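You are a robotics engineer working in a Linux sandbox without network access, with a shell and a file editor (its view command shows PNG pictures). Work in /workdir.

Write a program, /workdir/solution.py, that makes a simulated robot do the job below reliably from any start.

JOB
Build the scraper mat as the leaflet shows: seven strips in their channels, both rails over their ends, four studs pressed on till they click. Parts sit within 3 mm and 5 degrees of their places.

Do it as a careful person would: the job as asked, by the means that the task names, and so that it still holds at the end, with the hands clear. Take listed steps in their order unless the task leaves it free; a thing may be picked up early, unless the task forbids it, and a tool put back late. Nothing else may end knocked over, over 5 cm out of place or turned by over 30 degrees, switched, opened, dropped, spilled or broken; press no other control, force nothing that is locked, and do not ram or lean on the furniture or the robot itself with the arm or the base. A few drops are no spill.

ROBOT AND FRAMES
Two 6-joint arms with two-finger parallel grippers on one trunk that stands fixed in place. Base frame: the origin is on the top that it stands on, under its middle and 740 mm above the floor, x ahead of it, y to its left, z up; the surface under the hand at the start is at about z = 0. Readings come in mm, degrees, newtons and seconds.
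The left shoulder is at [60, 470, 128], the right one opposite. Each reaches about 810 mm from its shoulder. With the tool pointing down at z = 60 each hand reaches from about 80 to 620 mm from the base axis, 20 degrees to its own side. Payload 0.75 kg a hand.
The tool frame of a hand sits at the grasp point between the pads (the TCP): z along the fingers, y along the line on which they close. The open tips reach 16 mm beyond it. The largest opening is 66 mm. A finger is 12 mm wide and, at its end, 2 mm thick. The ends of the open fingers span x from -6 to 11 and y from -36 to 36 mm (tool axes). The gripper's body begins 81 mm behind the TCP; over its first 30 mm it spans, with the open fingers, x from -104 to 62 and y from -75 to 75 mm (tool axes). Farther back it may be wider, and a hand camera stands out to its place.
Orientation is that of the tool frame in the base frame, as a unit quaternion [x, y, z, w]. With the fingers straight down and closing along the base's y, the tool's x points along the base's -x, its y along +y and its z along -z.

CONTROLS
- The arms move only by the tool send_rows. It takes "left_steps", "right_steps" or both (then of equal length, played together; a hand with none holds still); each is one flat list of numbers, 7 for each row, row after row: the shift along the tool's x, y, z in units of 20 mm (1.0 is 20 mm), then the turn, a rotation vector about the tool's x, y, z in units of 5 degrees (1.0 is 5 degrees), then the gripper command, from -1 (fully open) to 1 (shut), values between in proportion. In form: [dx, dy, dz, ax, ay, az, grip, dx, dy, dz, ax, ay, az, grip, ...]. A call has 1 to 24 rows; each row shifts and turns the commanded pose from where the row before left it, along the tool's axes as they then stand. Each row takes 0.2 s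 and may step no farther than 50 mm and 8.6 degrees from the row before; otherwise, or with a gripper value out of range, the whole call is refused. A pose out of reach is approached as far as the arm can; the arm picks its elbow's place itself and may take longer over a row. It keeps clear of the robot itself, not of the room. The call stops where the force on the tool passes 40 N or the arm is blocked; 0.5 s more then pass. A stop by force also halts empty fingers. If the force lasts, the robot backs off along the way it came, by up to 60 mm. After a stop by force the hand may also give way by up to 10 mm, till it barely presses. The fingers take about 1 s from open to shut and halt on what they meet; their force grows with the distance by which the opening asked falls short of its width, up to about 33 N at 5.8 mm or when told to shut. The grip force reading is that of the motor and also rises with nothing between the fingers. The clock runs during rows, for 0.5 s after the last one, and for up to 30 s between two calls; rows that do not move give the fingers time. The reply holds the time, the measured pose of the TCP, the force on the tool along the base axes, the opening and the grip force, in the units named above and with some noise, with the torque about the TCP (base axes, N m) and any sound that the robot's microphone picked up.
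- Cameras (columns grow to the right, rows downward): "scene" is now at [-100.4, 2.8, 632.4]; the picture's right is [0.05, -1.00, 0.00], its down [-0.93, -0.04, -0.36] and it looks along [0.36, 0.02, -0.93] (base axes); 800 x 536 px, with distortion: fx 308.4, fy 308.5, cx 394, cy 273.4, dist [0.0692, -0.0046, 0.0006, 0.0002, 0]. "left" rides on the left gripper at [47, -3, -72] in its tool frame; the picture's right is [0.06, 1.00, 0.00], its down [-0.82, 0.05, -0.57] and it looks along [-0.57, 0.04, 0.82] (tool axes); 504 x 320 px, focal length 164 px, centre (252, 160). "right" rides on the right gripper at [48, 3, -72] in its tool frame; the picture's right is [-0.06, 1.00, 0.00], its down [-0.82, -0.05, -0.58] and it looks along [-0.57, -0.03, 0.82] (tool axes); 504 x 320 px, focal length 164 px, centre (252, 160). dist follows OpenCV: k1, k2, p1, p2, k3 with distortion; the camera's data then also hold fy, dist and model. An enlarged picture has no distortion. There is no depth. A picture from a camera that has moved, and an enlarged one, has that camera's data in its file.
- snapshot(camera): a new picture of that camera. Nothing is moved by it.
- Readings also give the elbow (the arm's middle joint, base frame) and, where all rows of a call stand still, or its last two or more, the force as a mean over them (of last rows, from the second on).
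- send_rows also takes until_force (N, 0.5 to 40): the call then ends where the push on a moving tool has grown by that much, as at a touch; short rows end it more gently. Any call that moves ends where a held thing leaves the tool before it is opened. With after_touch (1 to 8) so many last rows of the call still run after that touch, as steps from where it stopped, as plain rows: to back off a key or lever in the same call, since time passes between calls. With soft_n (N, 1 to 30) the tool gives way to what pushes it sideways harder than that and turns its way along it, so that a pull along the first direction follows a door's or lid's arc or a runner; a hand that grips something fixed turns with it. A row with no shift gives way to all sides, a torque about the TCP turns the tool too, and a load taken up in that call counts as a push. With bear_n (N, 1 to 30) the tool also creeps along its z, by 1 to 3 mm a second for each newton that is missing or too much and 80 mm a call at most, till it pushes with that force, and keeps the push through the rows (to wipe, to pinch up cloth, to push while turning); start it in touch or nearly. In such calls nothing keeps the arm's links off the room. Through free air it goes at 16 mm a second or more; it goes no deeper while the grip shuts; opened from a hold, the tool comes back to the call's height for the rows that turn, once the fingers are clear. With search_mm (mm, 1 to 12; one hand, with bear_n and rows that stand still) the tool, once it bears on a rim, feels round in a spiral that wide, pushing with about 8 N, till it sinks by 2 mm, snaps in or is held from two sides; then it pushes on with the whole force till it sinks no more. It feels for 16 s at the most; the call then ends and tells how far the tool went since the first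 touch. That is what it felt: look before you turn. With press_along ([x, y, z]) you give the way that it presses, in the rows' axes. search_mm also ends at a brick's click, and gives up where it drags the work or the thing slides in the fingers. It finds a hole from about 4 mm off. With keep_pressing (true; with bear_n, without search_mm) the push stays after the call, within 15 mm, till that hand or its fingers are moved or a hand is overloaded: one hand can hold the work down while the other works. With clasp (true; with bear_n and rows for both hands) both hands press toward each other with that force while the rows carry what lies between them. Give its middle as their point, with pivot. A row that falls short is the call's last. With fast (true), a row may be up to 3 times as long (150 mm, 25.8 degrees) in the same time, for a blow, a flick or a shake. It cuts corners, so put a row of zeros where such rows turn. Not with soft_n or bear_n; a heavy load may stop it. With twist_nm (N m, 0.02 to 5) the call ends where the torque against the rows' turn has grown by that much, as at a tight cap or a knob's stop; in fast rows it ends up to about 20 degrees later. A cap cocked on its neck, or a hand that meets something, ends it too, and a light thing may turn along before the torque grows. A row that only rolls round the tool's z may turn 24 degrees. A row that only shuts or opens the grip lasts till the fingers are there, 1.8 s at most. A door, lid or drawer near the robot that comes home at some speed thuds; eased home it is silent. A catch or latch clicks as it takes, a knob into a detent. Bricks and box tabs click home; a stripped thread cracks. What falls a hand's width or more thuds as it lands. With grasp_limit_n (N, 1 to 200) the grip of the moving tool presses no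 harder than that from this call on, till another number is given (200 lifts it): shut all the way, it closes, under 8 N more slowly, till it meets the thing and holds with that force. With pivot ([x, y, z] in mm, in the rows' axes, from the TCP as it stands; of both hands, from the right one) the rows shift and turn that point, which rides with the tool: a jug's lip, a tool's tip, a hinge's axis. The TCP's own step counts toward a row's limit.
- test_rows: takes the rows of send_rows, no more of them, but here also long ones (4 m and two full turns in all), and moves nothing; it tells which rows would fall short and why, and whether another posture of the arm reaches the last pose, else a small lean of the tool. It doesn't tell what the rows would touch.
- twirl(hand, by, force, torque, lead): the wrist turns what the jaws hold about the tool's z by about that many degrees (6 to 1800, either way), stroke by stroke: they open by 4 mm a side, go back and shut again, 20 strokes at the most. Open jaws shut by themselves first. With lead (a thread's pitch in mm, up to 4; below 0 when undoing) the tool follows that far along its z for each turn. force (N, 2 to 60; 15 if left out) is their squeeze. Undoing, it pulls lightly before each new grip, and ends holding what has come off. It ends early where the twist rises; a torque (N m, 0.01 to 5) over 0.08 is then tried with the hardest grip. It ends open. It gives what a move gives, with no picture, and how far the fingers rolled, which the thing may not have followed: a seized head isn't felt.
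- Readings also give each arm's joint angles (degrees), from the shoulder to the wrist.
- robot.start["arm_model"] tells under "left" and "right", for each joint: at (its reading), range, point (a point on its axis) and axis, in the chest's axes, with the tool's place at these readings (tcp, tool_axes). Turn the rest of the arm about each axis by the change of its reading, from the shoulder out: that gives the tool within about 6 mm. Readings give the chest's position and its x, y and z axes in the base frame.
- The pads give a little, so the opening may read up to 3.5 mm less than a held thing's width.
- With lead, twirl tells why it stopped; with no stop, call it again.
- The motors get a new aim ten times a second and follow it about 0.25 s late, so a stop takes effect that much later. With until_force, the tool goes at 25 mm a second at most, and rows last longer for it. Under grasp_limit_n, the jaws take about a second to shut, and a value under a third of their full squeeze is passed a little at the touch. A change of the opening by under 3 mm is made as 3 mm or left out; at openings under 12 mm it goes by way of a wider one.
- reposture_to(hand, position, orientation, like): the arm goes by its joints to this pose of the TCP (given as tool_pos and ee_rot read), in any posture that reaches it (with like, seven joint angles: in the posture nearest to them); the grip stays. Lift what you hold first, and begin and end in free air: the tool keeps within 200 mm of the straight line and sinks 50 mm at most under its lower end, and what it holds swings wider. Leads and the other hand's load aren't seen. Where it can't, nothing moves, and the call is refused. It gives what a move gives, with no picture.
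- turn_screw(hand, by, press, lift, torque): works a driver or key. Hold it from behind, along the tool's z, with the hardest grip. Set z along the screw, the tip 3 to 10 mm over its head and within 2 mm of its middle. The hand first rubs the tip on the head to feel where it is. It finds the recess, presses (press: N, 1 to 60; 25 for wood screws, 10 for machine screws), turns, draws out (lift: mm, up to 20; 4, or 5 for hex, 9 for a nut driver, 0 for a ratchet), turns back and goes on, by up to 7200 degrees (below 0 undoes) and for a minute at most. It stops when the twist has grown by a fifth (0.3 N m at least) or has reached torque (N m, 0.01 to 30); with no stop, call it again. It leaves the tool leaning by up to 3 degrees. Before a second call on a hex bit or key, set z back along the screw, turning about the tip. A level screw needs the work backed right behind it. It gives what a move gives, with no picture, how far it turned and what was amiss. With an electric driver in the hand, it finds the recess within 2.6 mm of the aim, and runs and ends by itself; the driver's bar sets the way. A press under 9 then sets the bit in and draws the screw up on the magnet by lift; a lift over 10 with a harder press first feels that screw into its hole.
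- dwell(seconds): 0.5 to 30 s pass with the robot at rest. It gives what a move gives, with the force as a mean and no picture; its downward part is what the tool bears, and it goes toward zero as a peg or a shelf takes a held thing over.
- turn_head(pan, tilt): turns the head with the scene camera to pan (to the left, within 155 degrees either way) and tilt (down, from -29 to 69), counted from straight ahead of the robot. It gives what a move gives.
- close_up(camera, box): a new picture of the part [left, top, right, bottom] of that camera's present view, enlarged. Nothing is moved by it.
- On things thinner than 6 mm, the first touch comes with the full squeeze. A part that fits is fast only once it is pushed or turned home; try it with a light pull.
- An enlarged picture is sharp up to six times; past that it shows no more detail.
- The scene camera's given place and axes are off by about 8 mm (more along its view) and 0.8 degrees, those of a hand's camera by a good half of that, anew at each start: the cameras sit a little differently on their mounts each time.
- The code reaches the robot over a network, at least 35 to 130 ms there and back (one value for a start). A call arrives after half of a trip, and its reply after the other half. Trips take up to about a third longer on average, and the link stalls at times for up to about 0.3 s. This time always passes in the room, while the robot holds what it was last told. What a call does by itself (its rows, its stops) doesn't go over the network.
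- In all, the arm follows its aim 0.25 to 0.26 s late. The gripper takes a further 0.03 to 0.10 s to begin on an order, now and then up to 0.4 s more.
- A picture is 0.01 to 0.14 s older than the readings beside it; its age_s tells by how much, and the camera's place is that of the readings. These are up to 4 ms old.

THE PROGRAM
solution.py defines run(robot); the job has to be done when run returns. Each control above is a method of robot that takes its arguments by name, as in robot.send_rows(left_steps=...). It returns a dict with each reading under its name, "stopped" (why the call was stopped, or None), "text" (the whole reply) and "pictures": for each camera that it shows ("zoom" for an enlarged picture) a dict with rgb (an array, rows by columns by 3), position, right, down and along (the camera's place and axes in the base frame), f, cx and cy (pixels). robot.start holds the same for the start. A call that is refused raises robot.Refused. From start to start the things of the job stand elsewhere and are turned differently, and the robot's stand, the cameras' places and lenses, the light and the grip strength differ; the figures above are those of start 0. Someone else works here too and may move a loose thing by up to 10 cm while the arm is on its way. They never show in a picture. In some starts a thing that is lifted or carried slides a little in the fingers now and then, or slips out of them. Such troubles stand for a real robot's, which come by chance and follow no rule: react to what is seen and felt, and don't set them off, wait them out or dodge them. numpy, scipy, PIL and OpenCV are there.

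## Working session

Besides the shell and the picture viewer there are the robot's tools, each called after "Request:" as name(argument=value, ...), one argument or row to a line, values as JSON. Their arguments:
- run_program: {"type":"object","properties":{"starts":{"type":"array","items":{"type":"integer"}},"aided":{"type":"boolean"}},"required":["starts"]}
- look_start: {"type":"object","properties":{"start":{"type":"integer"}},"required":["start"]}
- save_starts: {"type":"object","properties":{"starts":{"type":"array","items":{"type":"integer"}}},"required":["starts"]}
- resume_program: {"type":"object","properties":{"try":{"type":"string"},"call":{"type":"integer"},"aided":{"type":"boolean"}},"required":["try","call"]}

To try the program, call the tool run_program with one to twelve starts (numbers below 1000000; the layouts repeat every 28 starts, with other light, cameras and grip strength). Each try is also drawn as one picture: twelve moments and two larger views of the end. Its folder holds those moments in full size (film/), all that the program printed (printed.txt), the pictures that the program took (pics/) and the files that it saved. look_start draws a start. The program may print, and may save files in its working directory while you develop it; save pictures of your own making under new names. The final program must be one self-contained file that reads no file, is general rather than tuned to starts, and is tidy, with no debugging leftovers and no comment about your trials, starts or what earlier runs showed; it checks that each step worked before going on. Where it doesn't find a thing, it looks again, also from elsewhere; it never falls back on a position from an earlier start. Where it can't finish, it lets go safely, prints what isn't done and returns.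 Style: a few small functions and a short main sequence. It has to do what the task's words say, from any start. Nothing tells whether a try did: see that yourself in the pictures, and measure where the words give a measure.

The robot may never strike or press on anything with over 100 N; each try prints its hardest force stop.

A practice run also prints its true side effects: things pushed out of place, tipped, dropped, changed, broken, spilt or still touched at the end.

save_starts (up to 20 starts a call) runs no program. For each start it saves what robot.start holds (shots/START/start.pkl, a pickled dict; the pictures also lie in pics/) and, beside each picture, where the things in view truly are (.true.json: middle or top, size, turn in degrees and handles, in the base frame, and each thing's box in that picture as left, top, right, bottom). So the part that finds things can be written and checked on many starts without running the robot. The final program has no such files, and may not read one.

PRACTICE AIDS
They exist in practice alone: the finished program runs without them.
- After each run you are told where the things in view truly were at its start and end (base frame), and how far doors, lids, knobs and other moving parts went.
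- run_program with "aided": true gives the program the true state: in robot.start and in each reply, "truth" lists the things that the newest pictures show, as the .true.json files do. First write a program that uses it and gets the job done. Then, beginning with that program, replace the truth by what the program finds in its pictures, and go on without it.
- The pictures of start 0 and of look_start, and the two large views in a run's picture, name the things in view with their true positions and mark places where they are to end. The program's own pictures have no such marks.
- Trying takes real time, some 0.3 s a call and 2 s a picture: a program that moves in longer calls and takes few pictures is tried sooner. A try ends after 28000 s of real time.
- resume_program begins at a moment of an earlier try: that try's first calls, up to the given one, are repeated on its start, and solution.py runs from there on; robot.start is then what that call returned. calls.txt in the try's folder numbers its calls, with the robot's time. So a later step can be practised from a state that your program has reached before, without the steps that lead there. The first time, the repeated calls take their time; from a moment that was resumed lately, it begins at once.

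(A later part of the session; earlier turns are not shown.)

```bash
cd /workdir; cat build.sh; wc -l src/*.py dev/hook.py solution.py; ls
```

```text
# sh build.sh [extra dev files] -> solution.py with the development hook
cat src/a_geom.py src/b_find.py src/c_arm.py src/d_plan.py src/e_job.py dev/hook.py "$@" > solution.py
   327 src/a_geom.py
   220 src/b_find.py
   328 src/c_arm.py
   140 src/d_plan.py
   373 src/e_job.py
   112 dev/hook.py
  1500 solution.py
  3000 total
build.sh
dev
pics
runs
shots
solution.py
src
src_v1
src_v10
src_v11
src_v12
src_v2
src_v3
src_v4
src_v5
src_v6
src_v7
src_v8
src_v9
start0
```

Request:
run_program(
  starts=[459,476,478,480,481,482,484,485,486,488,489,491],
)

```text
start 459: the program ran to its end; ended at 756 s after 586 calls; force stops 0; side effects: none; picture: runs/032_start459/film.png
truly, at the start (base frame, mm): grey felt strip middle [329.0, -140.0, 11.0], turned -89.0 degrees; black brush strip middle [354.0, 284.0, 11.0], turned -90.0 degrees; red felt strip middle [286.0, 390.0, 11.0], turned -87.0 degrees; green felt strip middle [370.0, -204.0, 11.0], turned -88.0 degrees; red felt strip middle [340.0, -100.0, 11.0], turned -90.0 degrees; black brush strip middle [424.0, 455.0, 11.0], turned -88.0 degrees; grey felt strip middle [395.0, 341.0, 11.0], turned 92.0 degrees; locking rail middle [325.0, 562.0, 4.0], turned 160.0 degrees; locking rail middle [481.0, -368.0, 4.0], turned 173.0 degrees; yellow press stud middle [284.0, -259.0, 6.0], turned -142.0 degrees; yellow press stud middle [131.0, -162.0, 6.0], turned -101.0 degrees; yellow press stud middle [556.0, -185.0, 6.0], turned 148.0 degrees; yellow press stud middle [504.0, 12.0, 6.0], turned -173.0 degrees; rubber mat bed middle [345.0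, 100.0, 14.0], turned -90.0 degrees; leaflet middle [629.0, 100.0, 133.0], turned -90.0 degrees
truly, at the end (base frame, mm): grey felt strip middle [344.0, -6.0, 16.0], turned -90.0 degrees; black brush strip middle [343.0, 31.0, 16.0], turned -90.0 degrees; red felt strip middle [342.0, 139.0, 16.0], turned -89.0 degrees; green felt strip middle [344.0, 102.0, 16.0], turned 91.0 degrees; red felt strip middle [344.0, 67.0, 16.0], turned 91.0 degrees; black brush strip middle [342.0, 174.0, 16.0], turned -89.0 degrees; grey felt strip middle [342.0, 210.0, 16.0], turned 91.0 degrees; locking rail middle [451.0, 103.0, 16.0], turned 91.0 degrees; locking rail middle [235.0, 102.0, 16.0], turned -89.0 degrees; yellow press stud middle [234.0, 240.0, 26.0], turned -54.0 degrees; yellow press stud middle [450.0, 241.0, 26.0], turned -38.0 degrees; yellow press stud middle [452.0, -35.0, 26.0], turned 139.0 degrees; yellow press stud middle [236.0, -36.0, 26.0], turned 157.0 degrees
The mat is built.

start 476: the program ran to its end; ended at 726 s after 608 calls; force stops 0; side effects: none; picture: runs/032_start476/film.png
truly, at the start (base frame, mm): grey felt strip middle [260.0, -206.0, 11.0], turned -95.0 degrees; black brush strip middle [333.0, 242.0, 11.0], turned -92.0 degrees; red felt strip middle [254.0, 373.0, 11.0], turned -91.0 degrees; green felt strip middle [249.0, -296.0, 11.0], turned -86.0 degrees; red felt strip middle [189.0, -147.0, 11.0], turned 95.0 degrees; black brush strip middle [290.0, 415.0, 11.0], turned -90.0 degrees; grey felt strip middle [393.0, 316.0, 11.0], turned 95.0 degrees; locking rail middle [402.0, 476.0, 4.0], turned 1.0 degrees; locking rail middle [318.0, -382.0, 4.0], turned 179.0 degrees; yellow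 press stud middle [447.0, -157.0, 6.0], turned -105.0 degrees; yellow press stud middle [511.0, -267.0, 6.0], turned -166.0 degrees; yellow press stud middle [-4.0, -198.0, 6.0], turned 75.0 degrees; yellow press stud middle [453.0, -252.0, 6.0], turned -100.0 degrees; rubber mat bed middle [295.0, 50.0, 14.0], turned -90.0 degrees; leaflet middle [579.0, 50.0, 133.0], turned -90.0 degrees
truly, at the end (base frame, mm): grey felt strip middle [294.0, -60.0, 16.0], turned -90.0 degrees; black brush strip middle [294.0, -24.0, 16.0], turned -90.0 degrees; red felt strip middle [294.0, 84.0, 16.0], turned -90.0 degrees; green felt strip middle [295.0, 48.0, 16.0], turned 90.0 degrees; red felt strip middle [294.0, 12.0, 16.0], turned 90.0 degrees; black brush strip middle [294.0, 120.0, 16.0], turned -90.0 degrees; grey felt strip middle [294.0, 156.0, 16.0], turned 90.0 degrees; locking rail middle [402.0, 48.0, 16.0], turned -90.0 degrees; locking rail middle [187.0, 48.0, 16.0], turned -90.0 degrees; yellow press stud middle [186.0, -90.0, 26.0], turned -115.0 degrees; yellow press stud middle [187.0, 186.0, 26.0], turned -110.0 degrees; yellow press stud middle [403.0, 186.0, 26.0], turned 48.0 degrees; yellow press stud middle [402.0, -90.0, 26.0], turned -43.0 degrees
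The mat is built.

start 478: the program ran to its end; ended at 737 s after 565 calls; force stops 0; side effects: none; picture: runs/032_start478/film.png
truly, at the start (base frame, mm): grey felt strip middle [311.0, -154.0, 11.0], turned -96.0 degrees; black brush strip middle [337.0, 301.0, 11.0], turned -93.0 degrees; red felt strip middle [443.0, 417.0, 11.0], turned -91.0 degrees; green felt strip middle [343.0, -212.0, 11.0], turned -88.0 degrees; red felt strip middle [323.0, -83.0, 11.0], turned -89.0 degrees; black brush strip middle [320.0, 505.0, 11.0], turned -89.0 degrees; grey felt strip middle [259.0, 353.0, 11.0], turned -91.0 degrees; locking rail middle [364.0, 601.0, 4.0], turned -14.0 degrees; locking rail middle [379.0, -330.0, 4.0], turned 178.0 degrees; yellow press stud middle [357.0, -269.0, 6.0], turned -121.0 degrees; yellow press stud middle [537.0, -198.0, 6.0], turned 10.0 degrees; yellow press stud middle [461.0, -160.0, 6.0], turned 55.0 degrees; yellow press stud middle [164.0, -160.0, 6.0], turned 114.0 degrees; rubber mat bed middle [345.0, 100.0, 14.0], turned -90.0 degrees; leaflet middle [595.0, 123.0, 133.0], turned -91.0 degrees
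truly, at the end (base frame, mm): grey felt strip middle [344.0, -8.0, 16.0], turned -90.0 degrees; black brush strip middle [344.0, 29.0, 16.0], turned -90.0 degrees; red felt strip middle [345.0, 137.0, 16.0], turned -90.0 degrees; green felt strip middle [346.0, 101.0, 16.0], turned 90.0 degrees; red felt strip middle [345.0, 65.0, 16.0], turned 90.0 degrees; black brush strip middle [345.0, 173.0, 16.0], turned -90.0 degrees; grey felt strip middle [345.0, 209.0, 16.0], turned -90.0 degrees; locking rail middle [453.0, 100.0, 16.0], turned -90.0 degrees; locking rail middle [237.0, 101.0, 16.0], turned -90.0 degrees; yellow press stud middle [237.0, 239.0, 26.0], turned -30.0 degrees; yellow press stud middle [453.0, -37.0, 26.0], turned 42.0 degrees; yellow press stud middle [237.0, -37.0, 26.0], turned 115.0 degrees; yellow press stud middle [453.0, 239.0, 26.0], turned 175.0 degrees
The mat is built.

start 480: the program ran to its end; ended at 750 s after 591 calls; force stops 0; side effects: none; picture: runs/032_start480/film.png
truly, at the start (base frame, mm): grey felt strip middle [365.0, -111.0, 11.0], turned -85.0 degrees; black brush strip middle [315.0, 291.0, 11.0], turned -88.0 degrees; red felt strip middle [340.0, 410.0, 11.0], turned -90.0 degrees; green felt strip middle [339.0, -220.0, 11.0], turned -84.0 degrees; red felt strip middle [122.0, -172.0, 11.0], turned 37.0 degrees; black brush strip middle [349.0, 472.0, 11.0], turned -88.0 degrees; grey felt strip middle [334.0, 355.0, 11.0], turned -96.0 degrees; locking rail middle [374.0, 595.0, 4.0], turned -31.0 degrees; locking rail middle [416.0, -297.0, 4.0], turned 2.0 degrees; yellow press stud middle [127.0, 50.0, 6.0], turned -147.0 degrees; yellow press stud middle [605.0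, -134.0, 6.0], turned -41.0 degrees; yellow press stud middle [485.0, -181.0, 6.0], turned -4.0 degrees; yellow press stud middle [307.0, -428.0, 6.0], turned 159.0 degrees; rubber mat bed middle [345.0, 100.0, 14.0], turned -90.0 degrees; leaflet middle [608.0, 214.0, 133.0], turned -85.0 degrees
truly, at the end (base frame, mm): grey felt strip middle [344.0, -8.0, 16.0], turned -90.0 degrees; black brush strip middle [344.0, 29.0, 16.0], turned -90.0 degrees; red felt strip middle [345.0, 136.0, 16.0], turned -90.0 degrees; green felt strip middle [346.0, 101.0, 16.0], turned 90.0 degrees; red felt strip middle [344.0, 64.0, 16.0], turned 90.0 degrees; black brush strip middle [345.0, 173.0, 16.0], turned -90.0 degrees; grey felt strip middle [345.0, 208.0, 16.0], turned -90.0 degrees; locking rail middle [454.0, 100.0, 16.0], turned -90.0 degrees; locking rail middle [237.0, 101.0, 16.0], turned 90.0 degrees; yellow press stud middle [453.0, 238.0, 26.0], turned -119.0 degrees; yellow press stud middle [237.0, -37.0, 26.0], turned -4.0 degrees; yellow press stud middle [237.0, 239.0, 26.0], turned -38.0 degrees; yellow press stud middle [453.0, -38.0, 26.0], turned -145.0 degrees; leaflet middle [608.0, 214.0, 133.0], turned -85.0 degrees
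green: it is no longer there
The mat is built.

start 481: the program ran to its end; ended at 891 s after 666 calls; force stops 0; side effects: none; picture: runs/032_start481/film.png
truly, at the start (base frame, mm): grey felt strip middle [167.0, -145.0, 11.0], turned 92.0 degrees; black brush strip middle [349.0, 299.0, 11.0], turned -89.0 degrees; red felt strip middle [358.0, 451.0, 11.0], turned -94.0 degrees; green felt strip middle [449.0, -178.0, 11.0], turned -111.0 degrees; red felt strip middle [186.0, -89.0, 11.0], turned 93.0 degrees; black brush strip middle [330.0, 534.0, 11.0], turned -79.0 degrees; grey felt strip middle [408.0, 358.0, 11.0], turned -86.0 degrees; locking rail middle [437.0, 655.0, 4.0], turned 0.0 degrees; locking rail middle [363.0, -335.0, 4.0], turned 1.0 degrees; yellow press stud middle [329.0, -271.0, 6.0], turned -33.0 degrees; yellow press stud middle [184.0, 27.0, 6.0], turned -146.0 degrees; yellow press stud middle [269.0, -284.0, 6.0], turned 15.0 degrees; yellow press stud middle [500.0, -262.0, 6.0], turned -105.0 degrees; rubber mat bed middle [345.0, 100.0, 14.0], turned -90.0 degrees; leaflet middle [605.0, 103.0, 133.0], turned -91.0 degrees
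truly, at the end (base frame, mm): grey felt strip middle [344.0, -7.0, 16.0], turned 90.0 degrees; black brush strip middle [344.0, 174.0, 16.0], turned -90.0 degrees; red felt strip middle [344.0, 138.0, 16.0], turned -90.0 degrees; green felt strip middle [345.0, 101.0, 16.0], turned 90.0 degrees; red felt strip middle [345.0, 66.0, 16.0], turned -90.0 degrees; black brush strip middle [344.0, 30.0, 16.0], turned -90.0 degrees; grey felt strip middle [344.0, 210.0, 16.0], turned -90.0 degrees; locking rail middle [453.0, 102.0, 16.0], turned -90.0 degrees; locking rail middle [236.0, 101.0, 16.0], turned 90.0 degrees; yellow press stud middle [453.0, -36.0, 26.0], turned -3.0 degrees; yellow press stud middle [453.0, 240.0, 26.0], turned -139.0 degrees; yellow press stud middle [237.0, -36.0, 26.0], turned 11.0 degrees; yellow press stud middle [237.0, 240.0, 26.0], turned -22.0 degrees
brush: stopped in row 7 (left hand): the held thing left the tool; the commanded pose is now the measured one
brush: it is no longer there
brush: it is no longer there
brush: it is no longer there
brush: it is no longer there
rail: stopped in row 6 (left hand): the held thing left the tool; the commanded pose is now the measured one
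rail: stopped in row 21 (right hand): the held thing left the tool; the commanded pose is now the measured one
The mat is built.

start 482: the program ran to its end; ended at 789 s after 635 calls; force stops 0; side effects: none; picture: runs/032_start482/film.png
truly, at the start (base frame, mm): grey felt strip middle [505.0, -273.0, 11.0], turned -81.0 degrees; black brush strip middle [288.0, 296.0, 11.0], turned -87.0 degrees; red felt strip middle [459.0, 409.0, 11.0], turned -93.0 degrees; green felt strip middle [241.0, -187.0, 11.0], turned -69.0 degrees; red felt strip middle [354.0, -86.0, 11.0], turned -88.0 degrees; black brush strip middle [315.0, 485.0, 11.0], turned -86.0 degrees; grey felt strip middle [397.0, 352.0, 11.0], turned -93.0 degrees; locking rail middle [437.0, 604.0, 4.0], turned -25.0 degrees; locking rail middle [518.0, -376.0, 4.0], turned 179.0 degrees; yellow press stud middle [277.0, -320.0, 6.0], turned -61.0 degrees; yellow press stud middle [96.0, -151.0, 6.0], turned 59.0 degrees; yellow press stud middle [410.0, -197.0, 6.0], turned 26.0 degrees; yellow press stud middle [154.0, -279.0, 6.0], turned 95.0 degrees; rubber mat bed middle [345.0, 100.0, 14.0], turned -90.0 degrees; leaflet middle [602.0, 74.0, 133.0], turned -88.0 degrees
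truly, at the end (base frame, mm): grey felt strip middle [344.0, -7.0, 16.0], turned -90.0 degrees; black brush strip middle [344.0, 30.0, 16.0], turned -90.0 degrees; red felt strip middle [344.0, 137.0, 16.0], turned -90.0 degrees; green felt strip middle [345.0, 102.0, 16.0], turned 90.0 degrees; red felt strip middle [344.0, 66.0, 16.0], turned 90.0 degrees; black brush strip middle [344.0, 174.0, 16.0], turned -90.0 degrees; grey felt strip middle [344.0, 210.0, 16.0], turned -90.0 degrees; locking rail middle [453.0, 102.0, 16.0], turned -90.0 degrees; locking rail middle [237.0, 101.0, 16.0], turned -90.0 degrees; yellow press stud middle [237.0, -37.0, 26.0], turned -27.0 degrees; yellow press stud middle [452.0, 240.0, 26.0], turned 125.0 degrees; yellow press stud middle [453.0, -36.0, 26.0], turned 57.0 degrees; yellow press stud middle [236.0, 239.0, 26.0], turned 127.0 degrees
The mat is built.

start 484: the program ran to its end; ended at 816 s after 680 calls; force stops 0; side effects: none; picture: runs/032_start484/film.png
truly, at the start (base frame, mm): grey felt strip middle [377.0, -186.0, 11.0], turned -71.0 degrees; black brush strip middle [318.0, 308.0, 11.0], turned -88.0 degrees; red felt strip middle [358.0, 419.0, 11.0], turned -90.0 degrees; green felt strip middle [68.0, -202.0, 11.0], turned -175.0 degrees; red felt strip middle [365.0, -91.0, 11.0], turned -97.0 degrees; black brush strip middle [303.0, 491.0, 11.0], turned -73.0 degrees; grey felt strip middle [353.0, 374.0, 11.0], turned -87.0 degrees; locking rail middle [501.0, 592.0, 4.0], turned -1.0 degrees; locking rail middle [360.0, -325.0, 4.0], turned 0.0 degrees; yellow press stud middle [211.0, -140.0, 6.0], turned -79.0 degrees; yellow press stud middle [330.0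, -278.0, 6.0], turned -3.0 degrees; yellow press stud middle [530.0, -280.0, 6.0], turned -117.0 degrees; yellow press stud middle [420.0, -430.0, 6.0], turned 50.0 degrees; rubber mat bed middle [345.0, 100.0, 14.0], turned -90.0 degrees; leaflet middle [611.0, 213.0, 133.0], turned -94.0 degrees
truly, at the end (base frame, mm): grey felt strip middle [345.0, -6.0, 16.0], turned -90.0 degrees; black brush strip middle [345.0, 31.0, 16.0], turned -90.0 degrees; red felt strip middle [345.0, 138.0, 16.0], turned -90.0 degrees; green felt strip middle [346.0, 102.0, 16.0], turned -90.0 degrees; red felt strip middle [345.0, 66.0, 16.0], turned 90.0 degrees; black brush strip middle [346.0, 174.0, 16.0], turned -90.0 degrees; grey felt strip middle [345.0, 210.0, 16.0], turned -90.0 degrees; locking rail middle [454.0, 102.0, 16.0], turned -90.0 degrees; locking rail middle [238.0, 102.0, 16.0], turned 90.0 degrees; yellow press stud middle [454.0, 240.0, 26.0], turned -19.0 degrees; yellow press stud middle [238.0, -36.0, 26.0], turned 31.0 degrees; yellow press stud middle [454.0, -36.0, 26.0], turned -109.0 degrees; yellow press stud middle [238.0, 240.0, 26.0], turned 171.0 degrees
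The mat is built.

start 485: the program ran to its end; ended at 821 s after 699 calls; force stops 1, the hardest at 40 N; side effects: none; picture: runs/032_start485/film.png
truly, at the start (base frame, mm): grey felt strip middle [317.0, -251.0, 11.0], turned -87.0 degrees; black brush strip middle [355.0, 180.0, 11.0], turned -88.0 degrees; red felt strip middle [379.0, 309.0, 11.0], turned -87.0 degrees; green felt strip middle [168.0, -318.0, 11.0], turned -90.0 degrees; red felt strip middle [331.0, -184.0, 11.0], turned -91.0 degrees; black brush strip middle [359.0, 376.0, 11.0], turned -84.0 degrees; grey felt strip middle [335.0, 244.0, 11.0], turned -88.0 degrees; locking rail middle [332.0, 491.0, 4.0], turned 23.0 degrees; locking rail middle [470.0, -427.0, 4.0], turned -39.0 degrees; yellow press stud middle [40.0, -89.0, 6.0], turned -104.0 degrees; yellow press stud middle [613.0, -207.0, 6.0], turned 170.0 degrees; yellow press stud middle [604.0, -262.0, 6.0], turned 102.0 degrees; yellow press stud middle [135.0, -270.0, 6.0], turned -160.0 degrees; rubber mat bed middle [345.0, 0.0, 14.0], turned -90.0 degrees; leaflet middle [592.0, 51.0, 133.0], turned -91.0 degrees
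truly, at the end (base frame, mm): grey felt strip middle [343.0, -107.0, 16.0], turned -89.0 degrees; black brush strip middle [342.0, -71.0, 16.0], turned 91.0 degrees; red felt strip middle [342.0, 37.0, 16.0], turned -89.0 degrees; green felt strip middle [342.0, 1.0, 16.0], turned 91.0 degrees; red felt strip middle [342.0, -35.0, 16.0], turned -89.0 degrees; black brush strip middle [340.0, 73.0, 16.0], turned -89.0 degrees; grey felt strip middle [341.0, 109.0, 16.0], turned -89.0 degrees; locking rail middle [450.0, 3.0, 16.0], turned 91.0 degrees; locking rail middle [234.0, 0.0, 16.0], turned 91.0 degrees; yellow press stud middle [452.0, -135.0, 26.0], turned 52.0 degrees; yellow press stud middle [236.0, -138.0, 26.0], turned -5.0 degrees; yellow press stud middle [232.0, 138.0, 26.0], turned 136.0 degrees; yellow press stud middle [448.0, 141.0, 26.0], turned 149.0 degrees
stud: stopped in row 3 (right hand): the force on the tool passed its limit at 40 N (the readings are from after the stop); the commanded pose is now the measured one
The mat is built.

start 486: the program ran to its end; ended at 795 s after 623 calls; force stops 0; side effects: none; picture: runs/032_start486/film.png
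truly, at the start (base frame, mm): grey felt strip middle [354.0, -148.0, 11.0], turned -88.0 degrees; black brush strip middle [348.0, 306.0, 11.0], turned -88.0 degrees; red felt strip middle [327.0, 419.0, 11.0], turned -99.0 degrees; green felt strip middle [315.0, -214.0, 11.0], turned -92.0 degrees; red felt strip middle [501.0, -95.0, 11.0], turned 0.0 degrees; black brush strip middle [326.0, 504.0, 11.0], turned 88.0 degrees; grey felt strip middle [317.0, 358.0, 11.0], turned -90.0 degrees; locking rail middle [296.0, 625.0, 4.0], turned -151.0 degrees; locking rail middle [379.0, -319.0, 4.0], turned 1.0 degrees; yellow press stud middle [577.0, -149.0, 6.0], turned 173.0 degrees; yellow press stud middle [96.0, 6.0, 6.0], turned 15.0 degrees; yellow press stud middle [169.0, -61.0, 6.0], turned -76.0 degrees; yellow press stud middle [386.0, -265.0, 6.0], turned -140.0 degrees; rubber mat bed middle [345.0, 100.0, 14.0], turned -90.0 degrees; leaflet middle [629.0, 100.0, 133.0], turned -90.0 degrees
truly, at the end (base frame, mm): grey felt strip middle [344.0, -6.0, 16.0], turned -90.0 degrees; black brush strip middle [344.0, 30.0, 16.0], turned -90.0 degrees; red felt strip middle [344.0, 138.0, 16.0], turned -90.0 degrees; green felt strip middle [345.0, 102.0, 16.0], turned 90.0 degrees; red felt strip middle [344.0, 66.0, 16.0], turned 90.0 degrees; black brush strip middle [344.0, 174.0, 16.0], turned 90.0 degrees; grey felt strip middle [344.0, 210.0, 16.0], turned -90.0 degrees; locking rail middle [452.0, 102.0, 16.0], turned 90.0 degrees; locking rail middle [236.0, 101.0, 16.0], turned 90.0 degrees; yellow press stud middle [237.0, -36.0, 26.0], turned 54.0 degrees; yellow press stud middle [237.0, 240.0, 26.0], turned -44.0 degrees; yellow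 press stud middle [453.0, 240.0, 26.0], turned -45.0 degrees; yellow press stud middle [453.0, -36.0, 26.0], turned -107.0 degrees
rail: stopped in row 17 (left hand): the held thing left the tool; the commanded pose is now the measured one
The mat is built.

start 488: the program ran to its end; ended at 761 s after 598 calls; force stops 0; side effects: none; picture: runs/032_start488/film.png
truly, at the start (base frame, mm): grey felt strip middle [322.0, -166.0, 11.0], turned -92.0 degrees; black brush strip middle [336.0, 291.0, 11.0], turned -91.0 degrees; red felt strip middle [316.0, 406.0, 11.0], turned 92.0 degrees; green felt strip middle [340.0, -210.0, 11.0], turned -90.0 degrees; red felt strip middle [336.0, -101.0, 11.0], turned -96.0 degrees; black brush strip middle [432.0, 463.0, 11.0], turned -84.0 degrees; grey felt strip middle [359.0, 340.0, 11.0], turned -90.0 degrees; locking rail middle [378.0, 550.0, 4.0], turned -6.0 degrees; locking rail middle [179.0, -274.0, 4.0], turned -173.0 degrees; yellow press stud middle [301.0, -355.0, 6.0], turned -105.0 degrees; yellow press stud middle [380.0, -294.0, 6.0], turned 69.0 degrees; yellow press stud middle [318.0, -419.0, 6.0], turned -74.0 degrees; yellow press stud middle [228.0, -428.0, 6.0], turned -104.0 degrees
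truly, at the end (base frame, mm): grey felt strip middle [344.0, -7.0, 16.0], turned -90.0 degrees; black brush strip middle [344.0, 30.0, 16.0], turned -90.0 degrees; red felt strip middle [343.0, 138.0, 16.0], turned 90.0 degrees; green felt strip middle [345.0, 102.0, 16.0], turned 90.0 degrees; red felt strip middle [344.0, 66.0, 16.0], turned 90.0 degrees; black brush strip middle [343.0, 174.0, 16.0], turned -90.0 degrees; grey felt strip middle [343.0, 210.0, 16.0], turned -90.0 degrees; locking rail middle [452.0, 102.0, 16.0], turned -90.0 degrees; locking rail middle [236.0, 101.0, 16.0], turned -90.0 degrees; yellow press stud middle [453.0, -36.0, 26.0], turned -76.0 degrees; yellow press stud middle [236.0, 239.0, 26.0], turned 38.0 degrees; yellow press stud middle [452.0, 240.0, 26.0], turned -77.0 degrees; yellow press stud middle [237.0, -37.0, 26.0], turned -70.0 degrees
rail: stopped in row 5 (left hand): the held thing left the tool; the commanded pose is now the measured one
The mat is built.

start 489: the program ran to its end; ended at 788 s after 659 calls; force stops 0; side effects: none; picture: runs/032_start489/film.png
truly, at the start (base frame, mm): grey felt strip middle [389.0, -157.0, 11.0], turned -86.0 degrees; black brush strip middle [370.0, 298.0, 11.0], turned -81.0 degrees; red felt strip middle [339.0, 416.0, 11.0], turned -91.0 degrees; green felt strip middle [273.0, -243.0, 11.0], turned -93.0 degrees; red felt strip middle [247.0, -88.0, 11.0], turned -91.0 degrees; black brush strip middle [432.0, 488.0, 11.0], turned -85.0 degrees; grey felt strip middle [359.0, 364.0, 11.0], turned -90.0 degrees; locking rail middle [421.0, 604.0, 4.0], turned -156.0 degrees; locking rail middle [583.0, -303.0, 4.0], turned -86.0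 degrees; yellow press stud middle [428.0, -304.0, 6.0], turned -70.0 degrees; yellow press stud middle [95.0, 74.0, 6.0], turned -78.0 degrees; yellow press stud middle [194.0, -187.0, 6.0], turned 123.0 degrees; yellow press stud middle [523.0, -389.0, 6.0], turned -84.0 degrees
truly, at the end (base frame, mm): grey felt strip middle [344.0, -5.0, 16.0], turned -90.0 degrees; black brush strip middle [344.0, 31.0, 16.0], turned -90.0 degrees; red felt strip middle [345.0, 139.0, 16.0], turned -90.0 degrees; green felt strip middle [346.0, 103.0, 16.0], turned 90.0 degrees; red felt strip middle [346.0, 67.0, 16.0], turned 90.0 degrees; black brush strip middle [345.0, 175.0, 16.0], turned -90.0 degrees; grey felt strip middle [345.0, 211.0, 16.0], turned -90.0 degrees; locking rail middle [454.0, 102.0, 16.0], turned 90.0 degrees; locking rail middle [237.0, 103.0, 16.0], turned -90.0 degrees; yellow press stud middle [238.0, 242.0, 26.0], turned -101.0 degrees; yellow press stud middle [454.0, 240.0, 26.0], turned -7.0 degrees; yellow press stud middle [453.0, -36.0, 26.0], turned 122.0 degrees; yellow press stud middle [237.0, -34.0, 26.0], turned -22.0 degrees
The mat is built.

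start 491: the program ran to its end; ended at 892 s after 688 calls; force stops 0; side effects: none; picture: runs/032_start491/film.png
truly, at the start (base frame, mm): grey felt strip middle [301.0, -154.0, 11.0], turned -87.0 degrees; black brush strip middle [338.0, 304.0, 11.0], turned -92.0 degrees; red felt strip middle [352.0, 419.0, 11.0], turned -92.0 degrees; green felt strip middle [419.0, -239.0, 11.0], turned 101.0 degrees; red felt strip middle [333.0, -94.0, 11.0], turned 85.0 degrees; black brush strip middle [327.0, 591.0, 11.0], turned 89.0 degrees; grey felt strip middle [320.0, 361.0, 11.0], turned -96.0 degrees; locking rail middle [322.0, 502.0, 4.0], turned -11.0 degrees; locking rail middle [460.0, -352.0, 4.0], turned -2.0 degrees; yellow press stud middle [275.0, -344.0, 6.0], turned 136.0 degrees; yellow press stud middle [149.0, -207.0, 6.0], turned -143.0 degrees; yellow press stud middle [460.0, -162.0, 6.0], turned -52.0 degrees; yellow press stud middle [195.0, -227.0, 6.0], turned -94.0 degrees; rubber mat bed middle [345.0, 100.0, 14.0], turned -90.0 degrees; leaflet middle [621.0, 118.0, 133.0], turned -88.0 degrees
truly, at the end (base frame, mm): grey felt strip middle [345.0, -7.0, 16.0], turned -90.0 degrees; black brush strip middle [345.0, 30.0, 16.0], turned -90.0 degrees; red felt strip middle [345.0, 137.0, 16.0], turned -90.0 degrees; green felt strip middle [346.0, 101.0, 16.0], turned -90.0 degrees; red felt strip middle [346.0, 65.0, 16.0], turned -90.0 degrees; black brush strip middle [345.0, 174.0, 16.0], turned 90.0 degrees; grey felt strip middle [345.0, 210.0, 16.0], turned -90.0 degrees; locking rail middle [454.0, 102.0, 16.0], turned -90.0 degrees; locking rail middle [237.0, 101.0, 16.0], turned 90.0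 degrees; yellow press stud middle [238.0, -37.0, 26.0], turned 172.0 degrees; yellow press stud middle [453.0, 240.0, 26.0], turned 151.0 degrees; yellow press stud middle [237.0, 239.0, 26.0], turned -82.0 degrees; yellow press stud middle [454.0, -36.0, 26.0], turned -94.0 degrees
rail: stopped in row 7 (right hand): the held thing left the tool; the commanded pose is now the measured one
The mat is built.
```

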